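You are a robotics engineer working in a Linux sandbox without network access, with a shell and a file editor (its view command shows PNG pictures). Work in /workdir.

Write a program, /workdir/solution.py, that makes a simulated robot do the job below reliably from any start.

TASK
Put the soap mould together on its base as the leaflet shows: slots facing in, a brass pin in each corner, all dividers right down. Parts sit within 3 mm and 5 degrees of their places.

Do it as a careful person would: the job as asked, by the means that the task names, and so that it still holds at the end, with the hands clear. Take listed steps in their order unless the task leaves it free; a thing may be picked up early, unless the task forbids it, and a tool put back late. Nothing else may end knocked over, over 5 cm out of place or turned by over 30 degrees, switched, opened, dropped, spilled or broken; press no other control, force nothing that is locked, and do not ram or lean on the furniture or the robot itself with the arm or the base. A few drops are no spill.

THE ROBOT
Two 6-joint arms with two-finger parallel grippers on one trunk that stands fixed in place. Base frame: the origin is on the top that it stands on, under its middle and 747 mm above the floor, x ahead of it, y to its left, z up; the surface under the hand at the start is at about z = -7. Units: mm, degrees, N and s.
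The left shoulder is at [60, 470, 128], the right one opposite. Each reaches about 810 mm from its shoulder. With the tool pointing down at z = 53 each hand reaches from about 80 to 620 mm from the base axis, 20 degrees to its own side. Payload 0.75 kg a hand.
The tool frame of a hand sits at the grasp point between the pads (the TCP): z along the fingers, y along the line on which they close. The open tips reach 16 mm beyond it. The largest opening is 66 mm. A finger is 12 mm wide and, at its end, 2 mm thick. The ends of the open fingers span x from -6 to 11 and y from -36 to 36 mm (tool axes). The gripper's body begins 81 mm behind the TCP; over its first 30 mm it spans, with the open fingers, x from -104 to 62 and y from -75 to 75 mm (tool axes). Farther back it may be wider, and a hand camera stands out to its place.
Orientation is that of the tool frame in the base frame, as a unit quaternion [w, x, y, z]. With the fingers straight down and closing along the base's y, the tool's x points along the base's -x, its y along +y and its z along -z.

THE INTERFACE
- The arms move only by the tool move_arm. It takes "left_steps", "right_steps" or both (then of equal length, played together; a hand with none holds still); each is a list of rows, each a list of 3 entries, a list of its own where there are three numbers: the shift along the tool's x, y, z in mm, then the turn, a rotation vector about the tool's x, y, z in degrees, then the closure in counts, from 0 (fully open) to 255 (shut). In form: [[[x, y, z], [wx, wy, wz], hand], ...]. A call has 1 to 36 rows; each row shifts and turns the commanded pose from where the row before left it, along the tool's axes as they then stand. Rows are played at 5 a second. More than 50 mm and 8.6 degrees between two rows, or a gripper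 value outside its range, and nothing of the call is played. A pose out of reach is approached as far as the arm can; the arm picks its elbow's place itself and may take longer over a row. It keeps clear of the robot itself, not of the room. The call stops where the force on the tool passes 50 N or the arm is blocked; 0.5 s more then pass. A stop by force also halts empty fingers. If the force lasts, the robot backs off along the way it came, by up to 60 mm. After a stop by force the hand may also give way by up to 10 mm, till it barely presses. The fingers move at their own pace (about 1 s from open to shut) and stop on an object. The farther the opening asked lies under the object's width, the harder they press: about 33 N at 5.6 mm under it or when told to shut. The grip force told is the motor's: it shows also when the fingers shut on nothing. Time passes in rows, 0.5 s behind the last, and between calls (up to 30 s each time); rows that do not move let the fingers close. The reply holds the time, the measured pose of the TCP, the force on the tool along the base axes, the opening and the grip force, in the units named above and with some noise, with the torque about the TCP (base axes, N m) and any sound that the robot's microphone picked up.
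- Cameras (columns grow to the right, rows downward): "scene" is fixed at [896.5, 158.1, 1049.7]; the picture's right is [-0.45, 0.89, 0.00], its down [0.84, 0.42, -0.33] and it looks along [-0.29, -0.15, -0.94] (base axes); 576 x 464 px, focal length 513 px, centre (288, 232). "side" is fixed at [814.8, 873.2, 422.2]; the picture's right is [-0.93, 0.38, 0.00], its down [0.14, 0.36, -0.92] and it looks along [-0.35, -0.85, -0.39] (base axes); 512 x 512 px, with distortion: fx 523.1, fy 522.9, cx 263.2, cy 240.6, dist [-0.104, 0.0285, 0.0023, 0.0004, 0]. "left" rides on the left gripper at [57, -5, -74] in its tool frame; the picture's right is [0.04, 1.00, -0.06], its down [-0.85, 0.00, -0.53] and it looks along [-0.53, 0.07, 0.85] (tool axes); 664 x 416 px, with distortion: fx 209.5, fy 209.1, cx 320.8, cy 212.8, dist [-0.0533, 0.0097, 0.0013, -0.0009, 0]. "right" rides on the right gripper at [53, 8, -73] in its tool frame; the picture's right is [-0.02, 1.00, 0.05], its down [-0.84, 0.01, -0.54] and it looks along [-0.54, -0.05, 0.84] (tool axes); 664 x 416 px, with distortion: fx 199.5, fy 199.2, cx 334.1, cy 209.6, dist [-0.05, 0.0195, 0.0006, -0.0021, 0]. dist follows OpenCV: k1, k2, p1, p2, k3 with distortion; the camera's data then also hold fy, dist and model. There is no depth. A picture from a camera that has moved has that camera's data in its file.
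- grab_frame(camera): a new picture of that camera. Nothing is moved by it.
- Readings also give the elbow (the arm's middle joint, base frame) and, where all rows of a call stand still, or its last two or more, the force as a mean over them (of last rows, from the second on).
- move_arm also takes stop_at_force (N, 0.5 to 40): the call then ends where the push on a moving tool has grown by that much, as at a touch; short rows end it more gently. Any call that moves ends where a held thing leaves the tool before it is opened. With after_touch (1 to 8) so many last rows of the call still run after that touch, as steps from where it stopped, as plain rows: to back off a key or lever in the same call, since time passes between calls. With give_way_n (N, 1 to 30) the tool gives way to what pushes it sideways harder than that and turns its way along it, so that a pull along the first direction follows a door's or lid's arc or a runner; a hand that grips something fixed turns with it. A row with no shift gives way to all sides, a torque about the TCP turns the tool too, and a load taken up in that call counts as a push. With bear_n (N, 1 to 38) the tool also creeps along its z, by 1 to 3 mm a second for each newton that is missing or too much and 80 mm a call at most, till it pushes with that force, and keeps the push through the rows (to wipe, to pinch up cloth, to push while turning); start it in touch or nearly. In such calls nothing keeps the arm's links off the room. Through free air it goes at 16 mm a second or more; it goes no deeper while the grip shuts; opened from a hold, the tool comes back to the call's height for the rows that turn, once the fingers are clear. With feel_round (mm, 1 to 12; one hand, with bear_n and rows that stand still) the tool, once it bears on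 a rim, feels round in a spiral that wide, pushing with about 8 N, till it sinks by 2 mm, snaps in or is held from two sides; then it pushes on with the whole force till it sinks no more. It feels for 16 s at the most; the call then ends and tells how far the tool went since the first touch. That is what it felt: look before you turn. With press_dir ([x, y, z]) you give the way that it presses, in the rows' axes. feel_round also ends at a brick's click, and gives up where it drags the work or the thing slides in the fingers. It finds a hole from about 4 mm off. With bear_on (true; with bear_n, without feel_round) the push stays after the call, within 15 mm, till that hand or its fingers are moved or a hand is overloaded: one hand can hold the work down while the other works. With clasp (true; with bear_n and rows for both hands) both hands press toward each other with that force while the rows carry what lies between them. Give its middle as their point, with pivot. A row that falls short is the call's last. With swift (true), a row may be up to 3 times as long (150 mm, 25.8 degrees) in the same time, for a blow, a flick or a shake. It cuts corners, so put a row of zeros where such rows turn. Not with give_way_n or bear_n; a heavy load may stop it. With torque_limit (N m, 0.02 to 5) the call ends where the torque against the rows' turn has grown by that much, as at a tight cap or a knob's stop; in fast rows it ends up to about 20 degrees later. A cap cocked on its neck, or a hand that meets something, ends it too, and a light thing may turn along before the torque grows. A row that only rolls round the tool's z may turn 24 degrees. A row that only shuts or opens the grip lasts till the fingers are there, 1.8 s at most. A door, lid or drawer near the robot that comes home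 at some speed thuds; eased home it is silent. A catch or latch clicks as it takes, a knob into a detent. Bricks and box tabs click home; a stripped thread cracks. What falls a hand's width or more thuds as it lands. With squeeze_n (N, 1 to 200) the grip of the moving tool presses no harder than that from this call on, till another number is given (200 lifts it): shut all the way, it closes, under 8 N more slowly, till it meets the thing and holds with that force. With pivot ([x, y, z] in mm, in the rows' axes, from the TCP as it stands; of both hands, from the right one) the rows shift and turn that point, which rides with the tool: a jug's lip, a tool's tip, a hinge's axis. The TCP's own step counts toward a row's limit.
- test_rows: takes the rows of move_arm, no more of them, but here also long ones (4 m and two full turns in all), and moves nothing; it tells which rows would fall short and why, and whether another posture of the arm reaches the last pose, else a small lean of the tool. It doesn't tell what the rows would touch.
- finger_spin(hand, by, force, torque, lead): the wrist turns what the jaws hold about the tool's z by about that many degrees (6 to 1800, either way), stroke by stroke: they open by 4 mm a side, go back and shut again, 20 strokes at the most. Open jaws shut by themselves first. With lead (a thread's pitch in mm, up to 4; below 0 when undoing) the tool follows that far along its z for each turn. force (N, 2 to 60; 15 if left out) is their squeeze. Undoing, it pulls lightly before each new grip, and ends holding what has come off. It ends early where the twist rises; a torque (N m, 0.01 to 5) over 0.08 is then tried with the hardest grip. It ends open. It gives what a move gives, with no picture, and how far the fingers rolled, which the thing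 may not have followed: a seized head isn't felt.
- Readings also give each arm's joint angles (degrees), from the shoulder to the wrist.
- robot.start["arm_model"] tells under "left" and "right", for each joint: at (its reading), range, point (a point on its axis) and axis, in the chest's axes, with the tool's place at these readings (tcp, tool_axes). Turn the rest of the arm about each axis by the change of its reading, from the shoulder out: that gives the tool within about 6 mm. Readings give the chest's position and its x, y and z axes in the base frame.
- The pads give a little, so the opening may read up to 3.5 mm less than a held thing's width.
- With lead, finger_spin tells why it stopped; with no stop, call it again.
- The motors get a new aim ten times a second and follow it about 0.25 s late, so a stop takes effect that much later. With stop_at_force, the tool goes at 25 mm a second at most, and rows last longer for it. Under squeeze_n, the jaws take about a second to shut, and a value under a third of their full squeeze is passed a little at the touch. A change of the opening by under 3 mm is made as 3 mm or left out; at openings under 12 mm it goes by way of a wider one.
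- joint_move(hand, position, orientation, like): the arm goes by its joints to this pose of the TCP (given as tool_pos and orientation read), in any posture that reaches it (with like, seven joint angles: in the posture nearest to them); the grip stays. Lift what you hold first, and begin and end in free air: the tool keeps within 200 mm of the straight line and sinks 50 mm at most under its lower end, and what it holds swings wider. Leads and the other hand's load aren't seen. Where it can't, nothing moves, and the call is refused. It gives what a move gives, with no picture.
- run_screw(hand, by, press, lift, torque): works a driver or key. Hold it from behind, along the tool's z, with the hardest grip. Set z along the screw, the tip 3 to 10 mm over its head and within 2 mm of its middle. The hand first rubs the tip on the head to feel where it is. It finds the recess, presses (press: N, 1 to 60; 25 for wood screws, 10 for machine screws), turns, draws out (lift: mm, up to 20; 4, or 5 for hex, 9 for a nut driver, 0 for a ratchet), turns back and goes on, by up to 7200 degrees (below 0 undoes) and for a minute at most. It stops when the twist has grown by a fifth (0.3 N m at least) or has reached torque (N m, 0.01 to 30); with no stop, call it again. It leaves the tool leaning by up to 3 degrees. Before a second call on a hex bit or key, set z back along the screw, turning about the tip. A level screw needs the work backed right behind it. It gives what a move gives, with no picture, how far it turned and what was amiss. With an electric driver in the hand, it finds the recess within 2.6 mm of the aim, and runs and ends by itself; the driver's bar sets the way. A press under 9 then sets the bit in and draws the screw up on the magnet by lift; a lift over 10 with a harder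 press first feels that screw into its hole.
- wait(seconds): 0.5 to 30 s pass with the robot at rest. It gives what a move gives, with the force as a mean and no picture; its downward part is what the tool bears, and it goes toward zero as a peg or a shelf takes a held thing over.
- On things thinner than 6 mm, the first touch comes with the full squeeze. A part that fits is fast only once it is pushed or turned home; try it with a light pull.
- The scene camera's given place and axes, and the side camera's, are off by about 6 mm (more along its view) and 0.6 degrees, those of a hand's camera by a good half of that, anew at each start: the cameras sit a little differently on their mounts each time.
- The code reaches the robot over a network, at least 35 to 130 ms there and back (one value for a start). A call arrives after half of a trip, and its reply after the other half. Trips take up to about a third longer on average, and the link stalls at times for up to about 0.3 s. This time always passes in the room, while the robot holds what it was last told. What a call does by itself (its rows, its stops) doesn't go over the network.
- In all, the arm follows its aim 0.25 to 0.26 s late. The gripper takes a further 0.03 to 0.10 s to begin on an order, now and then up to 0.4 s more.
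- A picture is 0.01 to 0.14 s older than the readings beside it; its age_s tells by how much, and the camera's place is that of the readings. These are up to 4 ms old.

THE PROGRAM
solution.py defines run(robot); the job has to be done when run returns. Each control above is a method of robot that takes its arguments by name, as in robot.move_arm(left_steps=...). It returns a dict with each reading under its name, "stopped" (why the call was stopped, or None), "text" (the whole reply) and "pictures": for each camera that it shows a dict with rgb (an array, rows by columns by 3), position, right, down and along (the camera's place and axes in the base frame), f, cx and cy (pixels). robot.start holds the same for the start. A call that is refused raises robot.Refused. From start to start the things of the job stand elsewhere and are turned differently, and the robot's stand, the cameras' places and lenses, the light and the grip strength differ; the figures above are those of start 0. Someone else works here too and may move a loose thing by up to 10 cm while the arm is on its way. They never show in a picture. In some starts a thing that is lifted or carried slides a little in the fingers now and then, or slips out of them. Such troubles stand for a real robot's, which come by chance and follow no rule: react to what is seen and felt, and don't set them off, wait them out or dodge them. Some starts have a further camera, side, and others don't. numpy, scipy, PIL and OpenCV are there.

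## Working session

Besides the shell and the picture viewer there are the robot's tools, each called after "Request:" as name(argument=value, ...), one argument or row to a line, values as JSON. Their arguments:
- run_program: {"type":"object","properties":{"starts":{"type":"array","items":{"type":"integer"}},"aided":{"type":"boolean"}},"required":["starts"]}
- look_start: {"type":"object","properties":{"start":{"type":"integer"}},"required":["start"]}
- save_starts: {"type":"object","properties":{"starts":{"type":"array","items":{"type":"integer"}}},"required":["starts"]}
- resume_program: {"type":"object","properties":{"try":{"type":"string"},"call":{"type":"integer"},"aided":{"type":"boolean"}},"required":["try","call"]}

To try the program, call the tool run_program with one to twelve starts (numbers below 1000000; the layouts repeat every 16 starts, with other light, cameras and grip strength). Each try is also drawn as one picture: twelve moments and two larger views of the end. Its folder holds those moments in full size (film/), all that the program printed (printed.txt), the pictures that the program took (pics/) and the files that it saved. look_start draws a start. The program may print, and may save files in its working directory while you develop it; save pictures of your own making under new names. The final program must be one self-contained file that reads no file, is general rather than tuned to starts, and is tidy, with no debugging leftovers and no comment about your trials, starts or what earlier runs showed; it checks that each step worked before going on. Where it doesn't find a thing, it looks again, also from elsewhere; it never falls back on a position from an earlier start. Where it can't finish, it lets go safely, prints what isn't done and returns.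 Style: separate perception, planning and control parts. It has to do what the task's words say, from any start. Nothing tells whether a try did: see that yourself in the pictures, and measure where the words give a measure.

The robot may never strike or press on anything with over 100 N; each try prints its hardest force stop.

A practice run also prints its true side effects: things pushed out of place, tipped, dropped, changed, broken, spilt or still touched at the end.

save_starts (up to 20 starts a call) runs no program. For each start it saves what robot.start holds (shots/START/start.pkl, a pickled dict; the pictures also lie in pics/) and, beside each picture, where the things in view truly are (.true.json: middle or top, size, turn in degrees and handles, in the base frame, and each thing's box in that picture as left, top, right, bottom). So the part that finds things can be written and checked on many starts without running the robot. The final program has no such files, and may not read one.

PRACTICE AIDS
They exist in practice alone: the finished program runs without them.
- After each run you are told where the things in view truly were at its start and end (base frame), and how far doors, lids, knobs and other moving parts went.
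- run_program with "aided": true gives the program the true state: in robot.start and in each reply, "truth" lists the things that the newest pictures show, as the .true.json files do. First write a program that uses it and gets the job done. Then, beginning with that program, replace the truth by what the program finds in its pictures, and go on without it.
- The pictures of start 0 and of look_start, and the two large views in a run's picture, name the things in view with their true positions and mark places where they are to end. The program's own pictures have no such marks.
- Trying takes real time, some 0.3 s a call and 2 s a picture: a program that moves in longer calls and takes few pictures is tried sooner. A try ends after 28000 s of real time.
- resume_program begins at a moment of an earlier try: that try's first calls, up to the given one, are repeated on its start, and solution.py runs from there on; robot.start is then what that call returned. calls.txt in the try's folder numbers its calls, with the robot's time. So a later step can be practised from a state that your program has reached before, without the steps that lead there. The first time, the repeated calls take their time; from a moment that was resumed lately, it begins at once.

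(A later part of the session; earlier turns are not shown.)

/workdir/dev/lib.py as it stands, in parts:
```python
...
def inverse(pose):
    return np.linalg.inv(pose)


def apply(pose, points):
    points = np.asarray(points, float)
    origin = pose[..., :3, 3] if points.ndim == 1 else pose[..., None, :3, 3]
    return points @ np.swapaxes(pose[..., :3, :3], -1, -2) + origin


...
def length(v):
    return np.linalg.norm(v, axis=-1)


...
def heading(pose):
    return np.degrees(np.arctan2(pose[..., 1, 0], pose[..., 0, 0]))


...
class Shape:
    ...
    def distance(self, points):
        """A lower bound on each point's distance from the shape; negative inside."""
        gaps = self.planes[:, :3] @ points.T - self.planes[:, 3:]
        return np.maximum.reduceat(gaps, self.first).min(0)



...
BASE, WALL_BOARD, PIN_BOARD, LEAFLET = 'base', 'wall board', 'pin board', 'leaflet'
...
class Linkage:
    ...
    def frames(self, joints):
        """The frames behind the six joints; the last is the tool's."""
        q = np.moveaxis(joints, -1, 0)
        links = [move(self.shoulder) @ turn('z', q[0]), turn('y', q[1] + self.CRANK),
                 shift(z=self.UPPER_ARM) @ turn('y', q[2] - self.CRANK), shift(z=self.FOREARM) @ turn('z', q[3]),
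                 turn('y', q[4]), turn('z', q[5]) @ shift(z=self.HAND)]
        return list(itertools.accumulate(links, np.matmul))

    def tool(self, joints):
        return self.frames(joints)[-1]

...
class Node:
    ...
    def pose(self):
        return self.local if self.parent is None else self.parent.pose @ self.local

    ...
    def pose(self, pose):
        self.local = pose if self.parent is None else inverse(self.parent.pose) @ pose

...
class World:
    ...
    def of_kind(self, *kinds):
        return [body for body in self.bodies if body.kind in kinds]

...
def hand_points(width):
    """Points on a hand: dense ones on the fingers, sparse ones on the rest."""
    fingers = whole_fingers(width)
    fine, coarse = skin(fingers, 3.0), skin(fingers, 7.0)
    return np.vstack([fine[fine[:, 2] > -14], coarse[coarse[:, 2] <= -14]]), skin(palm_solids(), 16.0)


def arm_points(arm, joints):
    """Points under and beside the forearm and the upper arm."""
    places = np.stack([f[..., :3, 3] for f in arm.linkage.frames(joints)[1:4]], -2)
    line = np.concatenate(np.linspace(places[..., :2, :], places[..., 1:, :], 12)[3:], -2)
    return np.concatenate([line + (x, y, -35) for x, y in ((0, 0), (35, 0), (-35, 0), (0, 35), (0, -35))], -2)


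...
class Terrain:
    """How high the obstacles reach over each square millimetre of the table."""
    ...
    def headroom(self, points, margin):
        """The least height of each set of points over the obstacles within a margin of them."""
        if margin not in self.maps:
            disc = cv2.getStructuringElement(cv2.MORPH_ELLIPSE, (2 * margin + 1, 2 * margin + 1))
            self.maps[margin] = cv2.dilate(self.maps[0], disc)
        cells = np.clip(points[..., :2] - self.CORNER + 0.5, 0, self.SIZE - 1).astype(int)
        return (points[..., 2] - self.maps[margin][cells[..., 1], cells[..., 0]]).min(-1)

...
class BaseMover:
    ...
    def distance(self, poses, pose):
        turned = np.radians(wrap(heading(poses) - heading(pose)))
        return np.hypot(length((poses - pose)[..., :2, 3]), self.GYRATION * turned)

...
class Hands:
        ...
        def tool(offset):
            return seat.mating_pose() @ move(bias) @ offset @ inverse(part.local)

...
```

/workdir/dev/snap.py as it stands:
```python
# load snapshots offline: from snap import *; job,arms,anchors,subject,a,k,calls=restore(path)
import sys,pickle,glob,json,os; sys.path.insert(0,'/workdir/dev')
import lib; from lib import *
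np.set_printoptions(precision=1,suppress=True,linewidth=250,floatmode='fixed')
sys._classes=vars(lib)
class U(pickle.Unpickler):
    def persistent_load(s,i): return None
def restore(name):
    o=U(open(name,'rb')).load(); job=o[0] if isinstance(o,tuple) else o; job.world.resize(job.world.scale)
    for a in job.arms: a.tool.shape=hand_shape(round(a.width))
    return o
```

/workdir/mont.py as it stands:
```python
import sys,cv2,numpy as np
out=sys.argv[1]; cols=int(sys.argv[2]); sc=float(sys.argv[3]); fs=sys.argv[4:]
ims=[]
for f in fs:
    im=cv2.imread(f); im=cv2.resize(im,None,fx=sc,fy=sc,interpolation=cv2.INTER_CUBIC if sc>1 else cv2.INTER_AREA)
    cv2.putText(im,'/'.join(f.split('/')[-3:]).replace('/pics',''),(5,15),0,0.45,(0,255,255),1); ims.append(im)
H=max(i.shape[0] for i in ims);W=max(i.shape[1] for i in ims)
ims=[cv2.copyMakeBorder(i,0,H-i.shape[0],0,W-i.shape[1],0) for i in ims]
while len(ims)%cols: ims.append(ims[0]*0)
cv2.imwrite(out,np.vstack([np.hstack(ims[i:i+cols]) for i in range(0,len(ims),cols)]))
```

Request:
run_program(
  starts=[16,17,18,19,20,21,23,25,26,27],
)

```text
start 16: the program ran to its end; ended at 756 s after 444 calls; force stops 0; side effects: none; picture: runs/016_start16/film.png
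truly, at the start (base frame, mm): soap mould base middle [542.0, -18.0, 15.0], turned 31.0 degrees; long mould wall middle [552.0, -437.0, 31.0], turned 19.0 degrees; short mould wall middle [503.0, -290.0, 31.0], turned 19.0 degrees; long mould wall middle [535.0, -388.0, 31.0], turned 19.0 degrees; short mould wall middle [486.0, -242.0, 31.0], turned 19.0 degrees; long divider middle [519.0, -339.0, 28.0], turned 19.0 degrees; cross divider middle [324.0, 297.0, 38.0], turned -87.0 degrees; brass corner pin middle [618.0, 240.0, 0.0], turned 53.0 degrees; cross divider middle [390.0, 293.0, 38.0], turned -86.0 degrees; brass corner pin middle [553.0, 277.0, 44.0], turned 94.0 degrees; cross divider middle [438.0, 297.0, 38.0], turned -86.0 degrees; brass corner pin middle [549.0, 331.0, 44.0], turned 94.0 degrees; cross divider middle [487.0, 300.0, 38.0], turned -86.0 degrees; brass corner pin middle [518.0, 413.0, 0.0], turned -63.0 degrees; soap mould leaflet middle [203.0, -33.0, 126.0], turned 104.0 degrees; divider board middle [449.0, 297.0, 15.0], turned 94.0 degrees
truly, at the end (base frame, mm): soap mould base middle [501.0, -3.0, 15.0], turned 47.0 degrees; long mould wall middle [559.0, -57.0, 53.0], turned 47.0 degrees; short mould wall middle [590.0, 92.0, 53.0], turned 137.0 degrees; long mould wall middle [443.0, 52.0, 53.0], turned -133.0 degrees; short mould wall middle [411.0, -97.0, 53.0], turned -43.0 degrees; long divider middle [519.0, -339.0, 28.0], turned 19.0 degrees; cross divider middle [324.0, 297.0, 38.0], turned -87.0 degrees; brass corner pin middle [618.0, 240.0, 0.0], turned 53.0 degrees; cross divider middle [390.0, 293.0, 38.0], turned -86.0 degrees; brass corner pin middle [553.0, 277.0, 44.0], turned 94.0 degrees; cross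 divider middle [438.0, 297.0, 38.0], turned -86.0 degrees; brass corner pin middle [353.0, -42.0, 56.0], turned 42.0 degrees; cross divider middle [487.0, 300.0, 38.0], turned -86.0 degrees; brass corner pin middle [518.0, 413.0, 0.0], turned -63.0 degrees; mould wall board middle [519.0, -339.0, 7.0], turned 109.0 degrees; divider board middle [449.0, 297.0, 15.0], turned 94.0 degrees
no short wall can be reached
no short wall can be reached
no short wall can be reached
no short wall can be reached

start 17: the program ran to its end; ended at 611 s after 275 calls; force stops 0; side effects: none; picture: runs/016_start17/film.png
truly, at the start (base frame, mm): soap mould base middle [540.0, 11.0, 18.0], turned 99.0 degrees; long mould wall middle [548.0, -380.0, 32.0], turned 18.0 degrees; short mould wall middle [506.0, -248.0, 32.0], turned 18.0 degrees; long mould wall middle [534.0, -336.0, 32.0], turned 18.0 degrees; short mould wall middle [492.0, -204.0, 32.0], turned 18.0 degrees; long divider middle [520.0, -292.0, 30.0], turned 18.0 degrees; cross divider middle [373.0, 298.0, 38.0], turned -67.0 degrees; brass corner pin middle [638.0, 259.0, 4.0], turned -103.0 degrees; cross divider middle [416.0, 300.0, 38.0], turned -87.0 degrees; brass corner pin middle [561.0, 284.0, 44.0], turned 93.0 degrees; cross divider middle [459.0, 303.0, 38.0], turned -87.0 degrees; brass corner pin middle [559.0, 332.0, 44.0], turned 93.0 degrees; cross divider middle [502.0, 305.0, 38.0], turned -87.0 degrees; brass corner pin middle [543.0, 435.0, 4.0], turned -32.0 degrees; soap mould leaflet middle [208.0, -8.0, 131.0], turned 79.0 degrees; divider board middle [469.0, 303.0, 18.0], turned 93.0 degrees
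truly, at the end (base frame, mm): soap mould base middle [501.0, 14.0, 18.0], turned 79.0 degrees; long mould wall middle [571.0, 0.0, 52.0], turned 79.0 degrees; short mould wall middle [478.0, -100.0, 52.0], turned -11.0 degrees; long mould wall middle [431.0, 28.0, 52.0], turned -101.0 degrees; short mould wall middle [524.0, 128.0, 52.0], turned 169.0 degrees; long divider middle [520.0, -292.0, 30.0], turned 18.0 degrees; cross divider middle [373.0, 298.0, 38.0], turned -67.0 degrees; brass corner pin middle [638.0, 259.0, 4.0], turned -103.0 degrees; cross divider middle [416.0, 300.0, 38.0], turned -87.0 degrees; brass corner pin middle [561.0, 284.0, 44.0], turned 93.0 degrees; cross divider middle [459.0, 303.0, 38.0], turned -87.0 degrees; brass corner pin middle [559.0, 332.0, 44.0], turned 93.0 degrees; cross divider middle [502.0, 305.0, 38.0], turned -87.0 degrees; brass corner pin middle [543.0, 435.0, 4.0], turned -32.0 degrees; divider board middle [469.0, 303.0, 18.0], turned 93.0 degrees
the pin is not where it was
the pin is not where it was
the pin is not where it was
the pin is not where it was

start 18: the program ran to its end; ended at 1005 s after 528 calls; force stops 0; side effects: sm cross3 is still touched; picture: runs/016_start18/film.png
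truly, at the start (base frame, mm): soap mould base middle [494.0, -83.0, 21.0], turned -103.0 degrees; long mould wall middle [441.0, -486.0, 37.0], turned -12.0 degrees; short mould wall middle [474.0, -335.0, 37.0], turned -12.0 degrees; long mould wall middle [452.0, -436.0, 37.0], turned -12.0 degrees; short mould wall middle [485.0, -285.0, 37.0], turned -12.0 degrees; long divider middle [463.0, -386.0, 34.0], turned -12.0 degrees; cross divider middle [432.0, 252.0, 44.0], turned -105.0 degrees; brass corner pin middle [566.0, 112.0, 16.0], turned 134.0 degrees; cross divider middle [466.0, 254.0, 44.0], turned -102.0 degrees; brass corner pin middle [625.0, 172.0, 50.0], turned 75.0 degrees; cross divider middle [525.0, 226.0, 44.0], turned -105.0 degrees; brass corner pin middle [618.0, 235.0, 19.0], turned -13.0 degrees; cross divider middle [578.0, 215.0, 44.0], turned -112.0 degrees; brass corner pin middle [626.0, 301.0, 16.0], turned 160.0 degrees; soap mould leaflet middle [182.0, 5.0, 132.0], turned 71.0 degrees; mould wall board middle [463.0, -386.0, 13.0], turned 78.0 degrees
truly, at the end (base frame, mm): soap mould base middle [459.0, -78.0, 21.0], turned -108.0 degrees; long mould wall middle [384.0, -52.0, 59.0], turned -109.0 degrees; short mould wall middle [501.0, 45.0, 59.0], turned 162.0 degrees; long mould wall middle [535.0, -102.0, 59.0], turned 71.0 degrees; short mould wall middle [418.0, -200.0, 59.0], turned -18.0 degrees; long divider middle [463.0, -386.0, 34.0], turned -12.0 degrees; cross divider middle [435.0, 250.0, 44.0], turned -105.0 degrees; brass corner pin middle [493.0, -225.0, 62.0], turned -14.0 degrees; cross divider middle [469.0, 253.0, 44.0], turned -101.0 degrees; brass corner pin middle [425.0, 70.0, 62.0],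 turned -48.0 degrees; cross divider middle [528.0, 225.0, 44.0], turned -105.0 degrees; brass corner pin middle [619.0, 234.0, 19.0], turned -13.0 degrees; cross divider middle [298.0, 637.0, 198.0], turned -144.0 degrees; brass corner pin middle [343.0, -175.0, 62.0], turned 79.0 degrees; mould wall board middle [463.0, -386.0, 13.0], turned 78.0 degrees
the left arm stopped: stopped in row 3 (left hand): the arm was blocked (forearm on something outside); the commanded pose is now the measured one
no pin can be reached
there is no room for the cross divider
there is no room for the cross divider

start 19: the program ran to its end; ended at 1682 s after 1032 calls; force stops 0; side effects: sm cross1 is still touched; picture: runs/016_start19/film.png
truly, at the start (base frame, mm): soap mould base middle [499.0, 31.0, 10.0], turned 158.0 degrees; long mould wall middle [496.0, -335.0, 24.0], turned -5.0 degrees; short mould wall middle [507.0, -200.0, 24.0], turned -5.0 degrees; long mould wall middle [500.0, -290.0, 24.0], turned -5.0 degrees; short mould wall middle [511.0, -154.0, 24.0], turned -5.0 degrees; long divider middle [504.0, -245.0, 22.0], turned -5.0 degrees; cross divider middle [331.0, 296.0, 31.0], turned 120.0 degrees; brass corner pin middle [581.0, 270.0, -3.0], turned 52.0 degrees; cross divider middle [370.0, 313.0, 31.0], turned 100.0 degrees; brass corner pin middle [513.0, 316.0, 36.0], turned 82.0 degrees; cross divider middle [411.0, 320.0, 31.0], turned -80.0 degrees; brass corner pin middle [505.0, 362.0, 36.0], turned 100.0 degrees; cross divider middle [441.0, 319.0, 31.0], turned -78.0 degrees; brass corner pin middle [496.0, 407.0, 36.0], turned 46.0 degrees; soap mould leaflet middle [178.0, -103.0, 124.0], turned 94.0 degrees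; divider board middle [421.0, 322.0, 10.0], turned 100.0 degrees
truly, at the end (base frame, mm): soap mould base middle [465.0, 26.0, 10.0], turned 164.0 degrees; long mould wall middle [485.0, 93.0, 44.0], turned 164.0 degrees; short mould wall middle [355.0, 58.0, 44.0], turned -107.0 degrees; long mould wall middle [445.0, -41.0, 44.0], turned -16.0 degrees; short mould wall middle [575.0, -7.0, 44.0], turned 73.0 degrees; long divider middle [465.0, 26.0, 47.0], turned 164.0 degrees; cross divider middle [445.0, 32.0, 55.0], turned -106.0 degrees; brass corner pin middle [554.0, -74.0, 47.0], turned -147.0 degrees; cross divider middle [247.0, -601.0, 165.0], turned -35.0 degrees; brass corner pin middle [335.0, -10.0, 47.0], turned -119.0 degrees; cross divider middle [485.0, 20.0, 55.0], turned -106.0 degrees; brass corner pin middle [594.0, 61.0, 47.0], turned -81.0 degrees; cross divider middle [404.0, 44.0, 55.0], turned 74.0 degrees; brass corner pin middle [375.0, 125.0, 47.0], turned -152.0 degrees; divider board middle [419.0, 323.0, 10.0], turned 100.0 degrees
the long wall is not where it was
the cross divider does not go in
the cross divider does not go in
the cross divider does not go in

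start 20: the program ran to its end; ended at 657 s after 346 calls; force stops 0; side effects: sm pin2 is still touched; picture: runs/016_start20/film.png
truly, at the start (base frame, mm): soap mould base middle [459.0, -43.0, 12.0], turned 109.0 degrees; long mould wall middle [441.0, -492.0, 27.0], turned -12.0 degrees; short mould wall middle [482.0, -348.0, 27.0], turned -12.0 degrees; long mould wall middle [452.0, -444.0, 27.0], turned -12.0 degrees; short mould wall middle [483.0, -298.0, 27.0], turned -12.0 degrees; long divider middle [453.0, -388.0, 25.0], turned -5.0 degrees; cross divider middle [372.0, 270.0, 34.0], turned -90.0 degrees; brass corner pin middle [613.0, 166.0, 21.0], turned 91.0 degrees; cross divider middle [448.0, 238.0, 34.0], turned 81.0 degrees; brass corner pin middle [589.0, 223.0, 40.0], turned 39.0 degrees; cross divider middle [480.0, 256.0, 34.0], turned -93.0 degrees; brass corner pin middle [589.0, 277.0, 40.0], turned 87.0 degrees; cross divider middle [533.0, 249.0, 34.0], turned -86.0 degrees; brass corner pin middle [548.0, 344.0, 9.0], turned -151.0 degrees; soap mould leaflet middle [164.0, -91.0, 123.0], turned 85.0 degrees; mould wall board middle [462.0, -395.0, 4.0], turned 78.0 degrees
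truly, at the end (base frame, mm): soap mould base middle [434.0, -25.0, 12.0], turned 95.0 degrees; long mould wall middle [358.0, -32.0, 49.0], turned -85.0 degrees; short mould wall middle [424.0, 101.0, 49.0], turned -175.0 degrees; long mould wall middle [511.0, -18.0, 49.0], turned 95.0 degrees; short mould wall middle [446.0, -150.0, 49.0], turned 5.0 degrees; long divider middle [453.0, -389.0, 25.0], turned -5.0 degrees; cross divider middle [372.0, 270.0, 34.0], turned -90.0 degrees; brass corner pin middle [613.0, 166.0, 21.0], turned 91.0 degrees; cross divider middle [448.0, 238.0, 34.0], turned 81.0 degrees; brass corner pin middle [589.0, 223.0, 40.0], turned 39.0 degrees; cross divider middle [480.0, 256.0, 34.0], turned -93.0 degrees; brass corner pin middle [281.0, 621.0, 162.0], turned -98.0 degrees; cross divider middle [533.0, 249.0, 34.0], turned -86.0 degrees; brass corner pin middle [548.0, 344.0, 9.0], turned -151.0 degrees; mould wall board middle [462.0, -396.0, 4.0], turned 78.0 degrees
the pin is not where it was
the pin is not where it was
the pin is not where it was
the pin does not go in

start 21: the program ran to its end; ended at 1016 s after 548 calls; force stops 0; side effects: sm long is still touched; picture: runs/016_start21/film.png
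truly, at the start (base frame, mm): soap mould base middle [487.0, 46.0, 15.0], turned 7.0 degrees; long mould wall middle [471.0, -345.0, 30.0], turned 11.0 degrees; short mould wall middle [445.0, -207.0, 30.0], turned 11.0 degrees; long mould wall middle [462.0, -299.0, 30.0], turned 11.0 degrees; short mould wall middle [436.0, -161.0, 30.0], turned 11.0 degrees; long divider middle [454.0, -253.0, 28.0], turned 11.0 degrees; cross divider middle [376.0, 343.0, 37.0], turned 83.0 degrees; brass corner pin middle [537.0, 214.0, 10.0], turned 47.0 degrees; cross divider middle [436.0, 332.0, 37.0], turned 65.0 degrees; brass corner pin middle [572.0, 280.0, 42.0], turned 83.0 degrees; cross divider middle [485.0, 314.0, 37.0], turned -96.0 degrees; brass corner pin middle [555.0, 328.0, 14.0], turned -10.0 degrees; cross divider middle [517.0, 312.0, 37.0], turned -97.0 degrees; brass corner pin middle [564.0, 394.0, 24.0], turned -126.0 degrees; soap mould leaflet middle [177.0, -1.0, 129.0], turned 90.0 degrees; divider board middle [483.0, 316.0, 15.0], turned 83.0 degrees
truly, at the end (base frame, mm): soap mould base middle [458.0, 15.0, 15.0], turned 26.0 degrees; long mould wall middle [427.0, 81.0, 51.0], turned -154.0 degrees; short mould wall middle [564.0, 67.0, 51.0], turned 116.0 degrees; long mould wall middle [489.0, -50.0, 51.0], turned 26.0 degrees; short mould wall middle [351.0, -35.0, 51.0], turned -64.0 degrees; long divider middle [267.0, -615.0, 185.0], turned -36.0 degrees; cross divider middle [380.0, 343.0, 37.0], turned 82.0 degrees; brass corner pin middle [595.0, 1.0, 53.0], turned -99.0 degrees; cross divider middle [440.0, 331.0, 37.0], turned 64.0 degrees; brass corner pin middle [319.0, 30.0, 53.0], turned 79.0 degrees; cross divider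 middle [488.0, 312.0, 37.0], turned -97.0 degrees; brass corner pin middle [382.0, -101.0, 53.0], turned 114.0 degrees; cross divider middle [150.0, 308.0, 25.0], turned -151.0 degrees; brass corner pin middle [533.0, 132.0, 53.0], turned -101.0 degrees; divider board middle [486.0, 314.0, 15.0], turned 82.0 degrees
the pin is not where it was
the pin is not where it was
the pin is not where it was
the long divider or the mould is not where it should be

start 23: the program ran to its end; ended at 727 s after 357 calls; force stops 0; side effects: none; picture: runs/016_start23/film.png
truly, at the start (base frame, mm): soap mould base middle [526.0, 68.0, 18.0], turned -159.0 degrees; long mould wall middle [570.0, -316.0, 33.0], turned 1.0 degrees; short mould wall middle [568.0, -173.0, 33.0], turned 1.0 degrees; long mould wall middle [569.0, -268.0, 33.0], turned 1.0 degrees; short mould wall middle [568.0, -126.0, 33.0], turned 1.0 degrees; long divider middle [553.0, -217.0, 30.0], turned 8.0 degrees; cross divider middle [310.0, 321.0, 39.0], turned -82.0 degrees; brass corner pin middle [571.0, 278.0, 4.0], turned -179.0 degrees; cross divider middle [391.0, 322.0, 39.0], turned -86.0 degrees; brass corner pin middle [522.0, 332.0, 45.0], turned 101.0 degrees; cross divider middle [431.0, 332.0, 39.0], turned -76.0 degrees; brass corner pin middle [485.0, 399.0, 16.0], turned -170.0 degrees; cross divider middle [475.0, 342.0, 39.0], turned -78.0 degrees; brass corner pin middle [493.0, 446.0, 18.0], turned 104.0 degrees; soap mould leaflet middle [199.0, 23.0, 131.0], turned 106.0 degrees; divider board middle [425.0, 339.0, 18.0], turned 101.0 degrees
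truly, at the end (base frame, mm): soap mould base middle [491.0, 81.0, 18.0], turned -153.0 degrees; long mould wall middle [525.0, 16.0, 54.0], turned 27.0 degrees; short mould wall middle [385.0, 27.0, 54.0], turned -63.0 degrees; long mould wall middle [458.0, 147.0, 54.0], turned -153.0 degrees; short mould wall middle [598.0, 137.0, 54.0], turned 117.0 degrees; long divider middle [553.0, -217.0, 30.0], turned 8.0 degrees; cross divider middle [310.0, 321.0, 39.0], turned -82.0 degrees; brass corner pin middle [571.0, 278.0, 4.0], turned -179.0 degrees; cross divider middle [391.0, 322.0, 39.0], turned -86.0 degrees; brass corner pin middle [522.0, 332.0, 45.0], turned 101.0 degrees; cross divider middle [431.0, 332.0, 39.0], turned -76.0 degrees; brass corner pin middle [485.0, 399.0, 16.0], turned -170.0 degrees; cross divider middle [475.0, 342.0, 39.0], turned -78.0 degrees; brass corner pin middle [493.0, 446.0, 18.0], turned 104.0 degrees; divider board middle [425.0, 339.0, 18.0], turned 101.0 degrees
the pin is not where it was
the pin is not where it was
the pin is not where it was
the pin is not where it was

start 25: the program ran to its end; ended at 156 s after 43 calls; force stops 0; side effects: none; picture: runs/016_start25/film.png
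truly, at the start (base frame, mm): soap mould base middle [448.0, 0.0, 15.0], turned 87.0 degrees; long mould wall middle [435.0, -391.0, 29.0], turned -7.0 degrees; short mould wall middle [442.0, -253.0, 29.0], turned -6.0 degrees; long mould wall middle [432.0, -344.0, 29.0], turned -6.0 degrees; short mould wall middle [447.0, -207.0, 29.0], turned -6.0 degrees; long divider middle [437.0, -304.0, 27.0], turned -13.0 degrees; cross divider middle [417.0, 338.0, 35.0], turned -102.0 degrees; brass corner pin middle [677.0, 233.0, 1.0], turned 139.0 degrees; cross divider middle [453.0, 326.0, 35.0], turned -114.0 degrees; brass corner pin middle [601.0, 244.0, 41.0], turned 35.0 degrees; cross divider middle [509.0, 293.0, 35.0], turned 75.0 degrees; brass corner pin middle [586.0, 280.0, 13.0], turned 157.0 degrees; cross divider middle [551.0, 282.0, 35.0], turned 75.0 degrees; brass corner pin middle [624.0, 337.0, 41.0], turned 75.0 degrees; soap mould leaflet middle [187.0, -29.0, 128.0], turned 86.0 degrees; mould wall board middle [437.0, -298.0, 8.0], turned 84.0 degrees
truly, at the end (base frame, mm): soap mould base middle [508.0, -20.0, 15.0], turned 89.0 degrees; long mould wall middle [435.0, -391.0, 29.0], turned -7.0 degrees; short mould wall middle [442.0, -253.0, 29.0], turned -6.0 degrees; long mould wall middle [432.0, -344.0, 29.0], turned -6.0 degrees; short mould wall middle [447.0, -207.0, 29.0], turned -6.0 degrees; long divider middle [437.0, -304.0, 27.0], turned -13.0 degrees; cross divider middle [417.0, 338.0, 35.0], turned -102.0 degrees; brass corner pin middle [677.0, 233.0, 1.0], turned 139.0 degrees; cross divider middle [453.0, 326.0, 35.0], turned -114.0 degrees; brass corner pin middle [601.0, 244.0, 41.0], turned 35.0 degrees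; cross divider middle [509.0, 293.0, 35.0], turned 75.0 degrees; brass corner pin middle [586.0, 280.0, 13.0], turned 157.0 degrees; cross divider middle [551.0, 282.0, 35.0], turned 75.0 degrees; brass corner pin middle [624.0, 337.0, 41.0], turned 75.0 degrees; mould wall board middle [437.0, -298.0, 8.0], turned 84.0 degrees; soap mould leaflet middle [187.0, -29.0, 128.0], turned 86.0 degrees
Not done: the base is not where it should be

start 26: the program ran to its end; ended at 6 s after 3 calls; force stops 0; side effects: none; picture: runs/016_start26/film.png
truly, at the start (base frame, mm): soap mould base middle [500.0, -178.0, 17.0], turned -111.0 degrees; long mould wall middle [361.0, -539.0, 31.0], turned -16.0 degrees; short mould wall middle [398.0, -407.0, 31.0], turned -16.0 degrees; long mould wall middle [373.0, -495.0, 31.0], turned -16.0 degrees; short mould wall middle [410.0, -363.0, 31.0], turned -16.0 degrees; long divider middle [385.0, -451.0, 29.0], turned -16.0 degrees; cross divider middle [408.0, 113.0, 38.0], turned -87.0 degrees; brass corner pin middle [614.0, 39.0, 43.0], turned 91.0 degrees; cross divider middle [453.0, 120.0, 38.0], turned -84.0 degrees; brass corner pin middle [613.0, 86.0, 43.0], turned 91.0 degrees; cross divider middle [497.0, 117.0, 38.0], turned -93.0 degrees; brass corner pin middle [611.0, 134.0, 43.0], turned 91.0 degrees; cross divider middle [553.0, 107.0, 38.0], turned 91.0 degrees; brass corner pin middle [566.0, 139.0, 37.0], turned -18.0 degrees; soap mould leaflet middle [180.0, -60.0, 131.0], turned 75.0 degrees; mould wall board middle [385.0, -451.0, 10.0], turned 74.0 degrees
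truly, at the end (base frame, mm): soap mould base middle [500.0, -178.0, 17.0], turned -111.0 degrees; long mould wall middle [361.0, -539.0, 31.0], turned -16.0 degrees; short mould wall middle [398.0, -407.0, 31.0], turned -16.0 degrees; long mould wall middle [373.0, -495.0, 31.0], turned -16.0 degrees; short mould wall middle [410.0, -363.0, 31.0], turned -16.0 degrees; long divider middle [385.0, -451.0, 29.0], turned -16.0 degrees; cross divider middle [408.0, 113.0, 38.0], turned -87.0 degrees; brass corner pin middle [614.0, 39.0, 43.0], turned 91.0 degrees; cross divider middle [453.0, 120.0, 38.0], turned -84.0 degrees; brass corner pin middle [613.0, 86.0, 43.0], turned 91.0 degrees; cross divider middle [497.0, 117.0, 38.0], turned -93.0 degrees; brass corner pin middle [611.0, 134.0, 43.0], turned 91.0 degrees; cross divider middle [553.0, 107.0, 38.0], turned 91.0 degrees; brass corner pin middle [566.0, 139.0, 37.0], turned -18.0 degrees; mould wall board middle [385.0, -451.0, 10.0], turned 74.0 degrees
Not done: the leaflet is not seen

start 27: the program ran to its end; ended at 149 s after 43 calls; force stops 0; side effects: none; picture: runs/016_start27/film.png
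truly, at the start (base frame, mm): soap mould base middle [495.0, -72.0, 18.0], turned 0.0 degrees; long mould wall middle [506.0, -453.0, 32.0], turned 6.0 degrees; short mould wall middle [491.0, -317.0, 32.0], turned 6.0 degrees; long mould wall middle [501.0, -408.0, 32.0], turned 6.0 degrees; short mould wall middle [487.0, -271.0, 32.0], turned 6.0 degrees; long divider middle [489.0, -376.0, 30.0], turned 6.0 degrees; cross divider middle [442.0, 220.0, 38.0], turned -97.0 degrees; brass corner pin middle [634.0, 98.0, 11.0], turned -48.0 degrees; cross divider middle [485.0, 215.0, 38.0], turned -97.0 degrees; brass corner pin middle [624.0, 176.0, 44.0], turned 83.0 degrees; cross divider middle [527.0, 210.0, 38.0], turned -97.0 degrees; brass corner pin middle [630.0, 221.0, 44.0], turned 158.0 degrees; cross divider middle [550.0, 219.0, 38.0], turned 81.0 degrees; brass corner pin middle [611.0, 282.0, 31.0], turned -107.0 degrees; soap mould leaflet middle [193.0, -84.0, 131.0], turned 79.0 degrees; divider board middle [537.0, 209.0, 18.0], turned 83.0 degrees
truly, at the end (base frame, mm): soap mould base middle [495.0, -72.0, 18.0], turned 0.0 degrees; long mould wall middle [506.0, -453.0, 32.0], turned 6.0 degrees; short mould wall middle [491.0, -317.0, 32.0], turned 6.0 degrees; long mould wall middle [501.0, -408.0, 32.0], turned 6.0 degrees; short mould wall middle [487.0, -271.0, 32.0], turned 6.0 degrees; long divider middle [489.0, -376.0, 30.0], turned 6.0 degrees; cross divider middle [442.0, 220.0, 38.0], turned -97.0 degrees; brass corner pin middle [634.0, 98.0, 11.0], turned -48.0 degrees; cross divider middle [485.0, 215.0, 38.0], turned -97.0 degrees; brass corner pin middle [624.0, 176.0, 44.0], turned 83.0 degrees; cross divider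 middle [527.0, 210.0, 38.0], turned -97.0 degrees; brass corner pin middle [630.0, 221.0, 44.0], turned 158.0 degrees; cross divider middle [550.0, 219.0, 38.0], turned 81.0 degrees; brass corner pin middle [611.0, 282.0, 31.0], turned -107.0 degrees; soap mould leaflet middle [193.0, -84.0, 131.0], turned 79.0 degrees; mould wall board middle [496.0, -362.0, 11.0], turned 96.0 degrees
Not done: the base is not where it should be
```

```bash
cd /workdir
for s in 16 18 25 27; do echo "== $s"; grep -B7 -A1 -m1 TROUBLE runs/016_start$s/log.txt | cut -c1-200; done; echo == 19;  grep -B4 -A8 -m1 TROUBLE runs/016_start19/log.txt | cut -c1-330
```

```text
== 16
 399   650   press -3.00 moved [-1.1 -0.2 -0.0]
 401   650   o085 ev 0.72 0.70 d [0.2 0.1 -0.3 0.0 0.0 0.0] r 1 1 rel [0.1 0.5 1.9 0.2 0.0 -0.0]
 402   654   press -6.00 moved [-0.2 0.3 -0.2]
 404   654   o086 ev 0.65 0.70 d [0.1 0.3 -0.1 0.0 0.0 0.0] r 1 1 rel [0.5 0.6 1.5 -0.0 0.0 0.0]
 408   658   o087 ev 0.87 0.74 d [-0.8 0.1 -0.9 0.0 0.0 0.0] r 1 1 rel [0.0 1.3 0.6 0.0 0.0 0.0]
 409   664 FETCH short wall
 409   664  PICK cost inf
 409   664   TROUBLE no short wall can be reached
 411   668 TAKE_STOCK [549.8 328.5 46.1]
== 18
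 340   639   o066 ev 0.45 0.69 d [-0.1 -0.1 0.5 -0.0 0.0 -0.0] r 2 1 rel [0.7 1.7 11.5 0.0 0.0 0.0]
 341   643   press -12.00 moved [-1.4 1.5 -3.2]
 343   643   o067 ev 0.56 0.61 d [0.1 0.2 0.2 -0.0 -0.0 -0.0] r 2 1 rel [2.5 3.6 8.6 0.1 -0.1 0.0]
 346   647   o068 ev 0.81 0.74 d [-0.2 0.1 -0.2 0.4 -3.0 -0.1] r 1 1 rel [-1.0 2.4 71.5 -1.7 2.3 0.0]
 352   652   o069 ev 0.70 0.74 d [-0.1 -0.1 0.2 -0.1 0.1 0.0] r 1 1 rel [-1.4 0.4 65.3 0.3 0.1 0.0]
 355   655   o070 ev 0.70 0.71 d [-0.2 -0.0 0.3 0.5 0.7 0.3] r 1 1 rel [-3.3 -0.2 50.3 0.8 -0.2 0.0]
 356   657   !! stops so far: 1 | stopped in row 3 (left hand): the arm was blocked (forearm on something outside); the commanded pose is now the measured one
 356   657   TROUBLE the left arm stopped: stopped in row 3 (left hand): the arm was blocked (forearm on something outside); the commanded pose is now the measured one
 357   659 !! stops so far: 1
== 25
  41   121  o001 missing []
  41   121   known: ll(196,-42,129;0) bb(445,-2,14;0) wb(434,-302,0;0) pb(515,290,14;0) lw(429,-348,27;0) lw(432,-395,27;0) sw(444,-211,27;1) sw(440,-257,28;1) ld(434,-308,26;0) cd(450,326,35;0) cd(41
  41   121 DRAW_BASE
  41   121  BEST_POSE
  41   121    home [445.0 -2.4 25.1]/87/0 target [415.9 17.0 25.1]/71/0 [8.5 5.2]
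  41   121  DRAG_BASE right [-130.3 -3.4 15.5]/90/180 [416.1 18.0 25.1]/71/0
  43   156   o002 ev 0.11 0.35 d [-0.0 -2.4 -0.0 -0.0 0.0 1.4] r 0
  43   156   TROUBLE the base is not where it should be
  43   156 END cpu 62 lw- lw- sw- sw- pp- pp- pp- pp- ld- cd- cd- cd- cd-
== 27
  41   114  o001 missing []
  41   114   known: ll(210,-88,129;0) bb(500,-69,20;0) wb(502,-358,7;0) pb(538,211,20;0) lw(505,-404,36;0) lw(510,-449,36;1) sw(497,-313,34;0) sw(492,-268,34;0) ld(494,-372,33;0) cd(528,212,41;0) cd(4
  41   114 DRAW_BASE
  41   114  BEST_POSE
  41   114    home [499.8 -69.5 31.4]/-179/0 target [461.0 -69.5 31.4]/175/0 [39.0 11.9]
  41   114  DRAG_BASE right [128.1 34.6 15.5]/-90/180 [461.0 -68.9 31.4]/176/0
  43   149   o002 ev 0.32 0.55 d [-0.5 0.1 -0.0 0.0 -0.0 -0.2] r 1
  43   149   TROUBLE the base is not where it should be
  43   149 END cpu 58 lw- lw- sw- sw- pp- pp- pp- pp- ld- cd- cd- cd- cd-
== 19
  91   239  PICK cost 3.1
  91   239   PICK right long wall@[497.6 -334.4 23.9] g(pad[-42.3 0.0 29.2] z[0.8 0.0 -0.6] x[-0.6 0.0 -0.8] w15.1)
  94   250    o012 ev 0.60 0.82 d [0.8 0.8 -0.1 -0.4 0.4 -0.2] r 2
  99   254    o013 ev 0.23 0.82 d [-0.6 0.3 0.0 -0.2 0.2 -0.3] r 2
  99   254    TROUBLE the long wall is not where it was
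 101   259 TAKE_STOCK [497.6 -334.4 23.9]
 112   289  FIND_MISSING 
 112   289  o014 missing []
 112   289   known: ll(198,-108,126;0) bb(468,28,10;0) wb(505,-244,-3;0) pb(423,323,10;0) lw(448,-41,45;1) lw(498,-334,23;1) sw(510,-199,24;1) sw(513,-154,24;0) ld(506,-244,22;0) cd(372,314,30;1) cd(334,297,30;0) cd(444,320,30;0) cd(414,321,30;0) pp(515,316,36;2) pp(508,363,36;2) pp(501,408,35;1) pp(582,270,-3;82)
 112   289 FETCH long wall
 112   289  PICK cost 3.1
 112   289   PICK right long wall@[498.0 -334.0 23.0] g(pad[0.0 0.0 29.2] z[0.8 0.0 -0.6] x[0.6 -0.0 0.8] w15.1)
 115   301    o015 ev 0.72 0.91 d [-0.2 -0.4 0.6 0.2 -0.1 0.1] r 0
```

```bash
cd /workdir && for s in 16 18; do echo "== $s"; awk '/FETCH pin/{f=1} f{print} /TROUBLE/{if(f)exit}' runs/016_start$s/log.txt | grep -v "TAKE\|POST_W\|DELIV\|FETCH"| cut -c1-150 | tail -42; done
```

```text
== 16
 293   527      width 18.00 inhand [0.0 0.0 -0.6 0.0 -0.3 -0.0]
 295   529    o059 ev 0.53 0.66 d [-0.8 0.1 1.0 -0.9 -1.4 0.2] r 1
 295   529  INSERT left seat(pin -121,74)
 297   540     dist [224, 189] q [-59.4 37.5 46.3 -2.4 78.0 4.6]
 299   540   o060 ev 0.66 0.69 d [-0.6 -0.0 0.8 -0.7 4.5 0.0] r 1 1 rel [2.6 4.4 76.7 3.9 -1.7 0.1]
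 305   544   o061 ev 0.59 0.72 d [-0.0 -0.0 0.1 -0.0 -0.8 -0.1] r 1 1 rel [-1.8 -1.1 63.7 -0.9 0.3 0.0]
 311   549   o062 ev 0.64 0.72 d [0.1 -0.0 -0.1 -0.2 0.4 0.0] r 1 1 rel [-0.3 0.1 67.3 0.1 -0.3 0.0]
 317   554   o063 ev 0.60 0.72 d [0.4 0.2 -0.3 0.3 -0.7 -0.1] r 1 1 rel [-1.4 -0.2 64.2 -0.5 0.5 0.0]
 320   557   o064 ev 0.59 0.71 d [0.2 0.3 -0.1 0.6 0.5 -0.2] r 1 1 rel [-3.1 -2.8 59.7 -0.8 0.9 0.0]
 323   559   o065 ev 0.58 0.71 d [0.2 0.2 -0.2 0.2 -0.9 -0.2] r 1 1 rel [-3.4 -2.2 62.2 -0.6 1.0 0.0]
 329   564   o066 ev 0.59 0.71 d [-0.4 -0.1 0.3 -0.1 1.0 0.0] r 1 1 rel [0.3 3.0 62.1 1.3 -0.4 0.0]
 335   570   o067 ev 0.61 0.72 d [0.0 0.0 0.1 -0.1 0.4 -0.0] r 1 1 rel [0.5 1.8 64.6 0.3 -0.1 -0.0]
 338   572   o068 ev 0.59 0.72 d [-0.3 -0.2 0.2 0.2 0.9 -0.1] r 1 1 rel [-1.6 1.9 49.9 1.0 -0.2 0.0]
 342   581   o069 ev 0.52 0.73 d [-0.7 0.2 0.7 0.0 0.0 -0.0] r 1 1 rel [-5.5 -4.2 34.8 0.1 0.0 0.0]
 343   585   press -3.00 moved [-1.3 -0.1 0.3]
 345   585   o070 ev 0.57 0.73 d [0.1 0.1 0.0 0.0 -0.0 -0.0] r 1 1 rel [-6.2 -3.2 35.0 0.0 0.0 0.0]
 346   589   press -6.00 moved [-0.4 0.0 0.0]
 348   589   o071 ev 0.57 0.73 d [0.0 -0.1 -0.0 -0.0 -0.0 -0.0] r 1 0 rel [-6.5 -3.2 35.0 -0.0 -0.0 -0.0]
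 349   594   press -12.00 moved [-0.7 -0.2 -0.3]
 351   594   o072 ev 0.55 0.73 d [-0.3 0.4 0.2 0.0 -0.0 0.0] r 1 1 rel [-6.8 -2.6 35.1 -0.0 -0.0 -0.0]
 354   596   o073 ev 0.53 0.74 d [-1.2 0.3 1.0 -0.1 2.0 0.0] r 2 1 rel [-5.6 -1.8 73.4 1.8 -0.8 0.0]
 360   602   o074 ev 0.58 0.75 d [-0.0 -0.1 0.3 -0.0 -0.1 0.0] r 1 1 rel [-0.3 1.8 65.8 -0.2 -0.2 0.0]
 363   605   o075 ev 0.57 0.68 d [-0.9 0.2 1.3 0.2 3.0 -0.1] r 3 1 rel [0.2 3.6 53.8 3.0 -0.7 0.0]
 367   611   o076 ev 0.60 0.58 d [0.3 0.3 0.2 -0.0 -0.0 0.0] r 3 2 rel [1.4 2.9 3.5 -0.2 0.1 -0.0]
 368   615   press -3.00 moved [-0.2 -0.2 -0.7]
 370   615   o077 ev 0.65 0.60 d [0.1 0.3 0.1 -0.0 -0.0 0.0] r 2 1 rel [1.7 3.1 2.8 -0.1 0.0 0.0]
 371   619   press -6.00 moved [0.1 -0.4 -0.2]
 373   619   o078 ev 0.62 0.64 d [-0.1 0.2 0.2 -0.0 -0.0 0.0] r 3 1 rel [1.7 3.1 3.0 0.1 -0.1 0.0]
 374   624   press -12.00 moved [-0.1 -0.1 -0.1]
 376   624   o079 ev 0.70 0.65 d [-0.2 -0.2 -0.2 -0.0 -0.0 0.0] r 3 1 rel [1.3 3.0 2.7 0.0 -0.0 -0.0]
 379   627   o080 ev 0.56 0.77 d [0.2 -0.1 -0.4 -0.1 -2.9 0.1] r 2 1 rel [-0.1 0.4 72.2 -3.2 0.8 0.0]
 385   632   o081 ev 0.57 0.75 d [0.5 0.1 -0.2 -0.3 -1.2 0.1] r 1 1 rel [2.0 -0.4 64.0 -1.1 -0.1 -0.0]
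 391   637   o082 ev 0.60 0.75 d [0.4 0.2 -0.3 0.0 0.9 -0.1] r 1 1 rel [2.1 -0.2 66.2 0.6 -0.2 0.0]
 394   640   o083 ev 0.60 0.74 d [0.2 0.2 -0.4 1.0 -0.4 -0.4] r 1 1 rel [-0.1 1.1 50.9 0.5 1.1 -0.0]
 398   645   o084 ev 0.65 0.73 d [0.1 0.7 0.6 0.0 0.0 0.0] r 1 1 rel [0.3 -0.6 1.9 -0.0 0.0 -0.0]
 399   650   press -3.00 moved [-1.1 -0.2 -0.0]
 401   650   o085 ev 0.72 0.70 d [0.2 0.1 -0.3 0.0 0.0 0.0] r 1 1 rel [0.1 0.5 1.9 0.2 0.0 -0.0]
 402   654   press -6.00 moved [-0.2 0.3 -0.2]
 404   654   o086 ev 0.65 0.70 d [0.1 0.3 -0.1 0.0 0.0 0.0] r 1 1 rel [0.5 0.6 1.5 -0.0 0.0 0.0]
 408   658   o087 ev 0.87 0.74 d [-0.8 0.1 -0.9 0.0 0.0 0.0] r 1 1 rel [0.0 1.3 0.6 0.0 0.0 0.0]
 409   664  PICK cost inf
 409   664   TROUBLE no short wall can be reached
== 18
 251   494     dist [211, 238] q [-38.7 35.4 51.8 -26.7 88.4 79.8]
 253   494   o045 ev 0.75 0.83 d [0.6 -0.3 -1.3 -0.1 2.3 -0.2] r 1 1 rel [0.5 -1.0 75.9 -0.5 -2.2 -0.0]
 259   500   o046 ev 0.72 0.80 d [0.0 0.0 -0.0 -0.3 -0.2 0.1] r 1 1 rel [1.0 -1.0 63.5 -0.2 0.1 -0.0]
 263   502   o047 ev 0.74 0.81 d [0.0 -0.0 0.0 0.1 0.1 0.0] r 2 1 rel [-0.0 -0.3 64.1 0.2 -0.4 -0.0]
 266   505   o048 ev 0.71 0.78 d [0.0 -0.1 0.0 0.3 0.2 -0.4] r 1 1 rel [0.5 -1.2 52.6 0.2 -0.3 -0.0]
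 270   510   o049 ev 0.69 0.73 d [-0.1 -0.5 -0.1 0.0 -0.0 -0.0] r 1 2 rel [-0.2 -1.0 1.5 -0.0 -0.1 0.0]
 271   515   press -3.00 moved [-0.3 0.5 -0.1]
 273   515   o050 ev 0.67 0.73 d [-0.2 -0.3 -0.2 0.0 0.0 0.0] r 1 2 rel [-0.3 -0.6 1.3 0.1 0.0 0.0]
 277   520   o051 ev 0.89 0.77 d [-0.5 0.7 -0.4 -0.0 -0.0 0.0] r 1 1 rel [0.2 0.0 0.9 -0.0 -0.0 0.0]
 278   526  PICK cost 1.3
 278   526   PICK left pin@[624.2 295.9 15.7] g(pad[0.0 0.0 68.4] z[-0.9 0.0 -0.5] x[0.5 -0.0 -0.9] w19.4)
 280   535    o052 ev 0.89 0.64 d [0.0 0.0 0.1 -0.8 0.2 -0.8] r 3
 282   536    o053 ev 0.88 0.63 d [-0.1 -0.4 0.0 0.0 0.0 -0.0] r 2
 287   543      width 17.80 inhand [-1.0 0.0 0.5 -0.0 -0.3 -0.0]
 289   546    o054 ev 0.65 0.81 d [-0.0 -0.4 -0.3 -0.5 -0.8 0.5] r 2
 289   546  HAND_OVER left right [403.0 -35.6 167.9]/20/90 g(pad[0.1 0.0 14.5] z[-0.3 0.0 1.0] x[-1.0 -0.0 -0.3] w6.0)
 293   557   o055 ev 0.76 0.81 d [-1.5 0.4 1.9 0.3 1.2 -0.1] r 1 1
 296   559   o056 ev 0.76 0.80 d [-0.7 0.1 1.0 0.2 0.9 -0.0] r 0 1
 298   563     width 5.00 inhand [-0.0 -0.0 0.5 -0.0 -0.4 -0.0]
 302   572   o057 ev 0.00 0.48 d [-0.8 0.1 -0.2 -0.5 -2.0 -0.1] r 1
 302   572  HAND_OVER right left [403.0 -35.6 167.9]/20/90 g(pad[0.0 0.0 68.4] z[-0.8 0.0 -0.6] x[0.6 -0.0 -0.8] w19.4)
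 306   580   o058 ev 0.73 0.81 d [-0.3 0.2 -0.6 0.6 1.0 0.0] r 1 1
 309   582   o059 ev 0.73 0.82 d [1.3 0.2 0.5 0.3 -1.6 0.1] r 1 1
 312   588     width 17.80 inhand [-0.1 -0.0 -0.9 -0.0 0.0 0.0]
 316   596   o060 ev 0.84 0.90 d [-0.0 0.0 0.3 0.0 -0.4 -0.0] r 1
 316   596  INSERT left seat(pin -121,74)
 319   615     dist [184, 198] q [-69.1 44.7 44.8 12.2 41.8 -16.3]
 321   615   o061 ev 0.75 0.74 d [0.6 -0.2 -1.3 0.2 2.0 -0.2] r 1 1 rel [0.6 2.7 74.5 1.7 -0.7 0.0]
 327   620   o062 ev 0.62 0.73 d [-0.1 0.0 0.0 -0.0 -0.0 -0.0] r 1 1 rel [-0.2 -0.1 65.0 0.1 -0.2 0.0]
 330   623   o063 ev 0.62 0.69 d [-0.1 0.0 0.2 0.3 0.3 -0.0] r 1 1 rel [0.0 -1.2 49.7 0.3 -0.2 -0.0]
 334   630   o064 ev 0.54 0.68 d [-0.6 0.6 -1.2 0.0 0.0 -0.0] r 2 1 rel [-1.8 -1.9 18.6 -0.3 -0.1 -0.0]
 335   634   press -3.00 moved [-1.2 1.6 -3.6]
 337   634   o065 ev 0.49 0.68 d [0.3 -0.6 0.2 -0.0 -0.0 -0.0] r 2 1 rel [-0.4 -0.2 15.6 0.1 -0.1 -0.0]
 338   639   press -6.00 moved [-1.2 2.3 -4.7]
 340   639   o066 ev 0.45 0.69 d [-0.1 -0.1 0.5 -0.0 0.0 -0.0] r 2 1 rel [0.7 1.7 11.5 0.0 0.0 0.0]
 341   643   press -12.00 moved [-1.4 1.5 -3.2]
 343   643   o067 ev 0.56 0.61 d [0.1 0.2 0.2 -0.0 -0.0 -0.0] r 2 1 rel [2.5 3.6 8.6 0.1 -0.1 0.0]
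 346   647   o068 ev 0.81 0.74 d [-0.2 0.1 -0.2 0.4 -3.0 -0.1] r 1 1 rel [-1.0 2.4 71.5 -1.7 2.3 0.0]
 352   652   o069 ev 0.70 0.74 d [-0.1 -0.1 0.2 -0.1 0.1 0.0] r 1 1 rel [-1.4 0.4 65.3 0.3 0.1 0.0]
 355   655   o070 ev 0.70 0.71 d [-0.2 -0.0 0.3 0.5 0.7 0.3] r 1 1 rel [-3.3 -0.2 50.3 0.8 -0.2 0.0]
 356   657   !! stops so far: 1 | stopped in row 3 (left hand): the arm was blocked (forearm on something outside); the commanded pose is now the meas
 356   657   TROUBLE the left arm stopped: stopped in row 3 (left hand): the arm was blocked (forearm on something outside); the commanded pose is now
```

```bash
cd /workdir/dev; export OMP_NUM_THREADS=1 OPENBLAS_NUM_THREADS=1; python - <<'EOF'
from snap import *
for st,ns in ((18,(45,49,62,63,64,67,70)),(16,(60,61,64,68,69,76,84))):
  for n in ns:
    job,arms,*_=restore(f'/workdir/runs/016_start{st}/s{n:03d}.pkl'); a=arms[0]; lf=job.world.of_kind(LEAFLET)[0]; t=Terrain(job.world.table,[lf])
    fr=a.linkage.frames(a.joints); fore=np.linspace(fr[2][:3,3],fr[3][:3,3],31); top=apply(lf.pose,np.linspace((-210,135,265),(210,135,265),85))
    d=length(fore[:,None]-top); i,j=np.unravel_index(d.argmin(),d.shape)
    palm=apply(a.tool.pose,hand_points(20)[1]); dp=lf.shape.distance(apply(inverse(lf.pose),palm))
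    print(st,n,'arm headroom %.0f'%t.headroom(arm_points(a,a.joints),5),'fore-top %.0f at'%d.min(),i*10,top[j],fore[i]-top[j],'palm %.0f'%dp.min(),hand_points(20)[1][dp.argmin()])
  print(lf.pose[:3,3],heading(lf.pose),lf.centre)
EOF
cd ..; python mont.py v/a.png 1 0.55 runs/016_start16/o069.jpg runs/016_start18/o064.jpg
```

```text
18 45 arm headroom 153 fore-top 139 at 40 [199.9 212.6 260.7] [65.1 93.4 79.4] palm 163 [ 20.0 -75.0 -81.0]
18 49 arm headroom 151 fore-top 135 at 60 [199.9 212.6 260.7] [86.1 83.6 61.5] palm 129 [ 20.0 -75.0 -81.0]
18 62 arm headroom 1 fore-top 38 at 90 [178.1 151.4 260.7] [ 2.9 -0.4 37.4] palm 89 [  29.7  -29.7 -225.0]
18 63 arm headroom -7 fore-top 32 at 90 [178.1 151.4 260.7] [ 3.5 -0.9 31.8] palm 83 [  29.7  -29.7 -225.0]
18 64 arm headroom -25 fore-top 20 at 90 [178.1 151.4 260.7] [ 2.9 -1.0 19.7] palm 63 [  29.7  -29.7 -225.0]
18 67 arm headroom -27 fore-top 19 at 100 [176.4 146.7 260.7] [ 7.4 -4.5 16.4] palm 59 [  29.7  -29.7 -225.0]
18 70 arm headroom -9 fore-top 28 at 80 [179.7 156.1 260.7] [ 0.7 -2.6 27.8] palm 92 [  29.7  -29.7 -225.0]
[256.7 -30.6  -4.2] 70.40240112375791 [191.7  -7.4 128.1]
16 60 arm headroom 154 fore-top 135 at 50 [109.9 166.3 259.5] [92.5 62.9 75.9] palm 86 [ 20.0 -75.0 -81.0]
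16 61 arm headroom 159 fore-top 142 at 70 [109.9 166.3 259.5] [94.5 59.9 87.2] palm 78 [ 20.0 -75.0 -81.0]
16 64 arm headroom 158 fore-top 140 at 70 [109.9 166.3 259.5] [94.7 58.3 85.0] palm 76 [ 20.0 -75.0 -81.0]
16 68 arm headroom 158 fore-top 138 at 80 [109.9 166.3 259.5] [98.6 49.3 82.6] palm 70 [ 20.0 -75.0 -81.0]
16 69 arm headroom 160 fore-top 136 at 90 [109.9 166.3 259.5] [98.5 47.8 80.2] palm 59 [ 20.0 -75.0 -81.0]
16 76 arm headroom 164 fore-top 130 at 130 [109.9 166.3 259.5] [108.1  34.2  62.7] palm 40 [ 20.0 -75.0 -81.0]
16 84 arm headroom 156 fore-top 128 at 110 [109.9 166.3 259.5] [103.3  37.9  65.8] palm 40 [ 20.0 -75.0 -81.0]
[291.9  -4.7  -5.4] 104.04008993821901 [225.0 -21.4 126.9]
```

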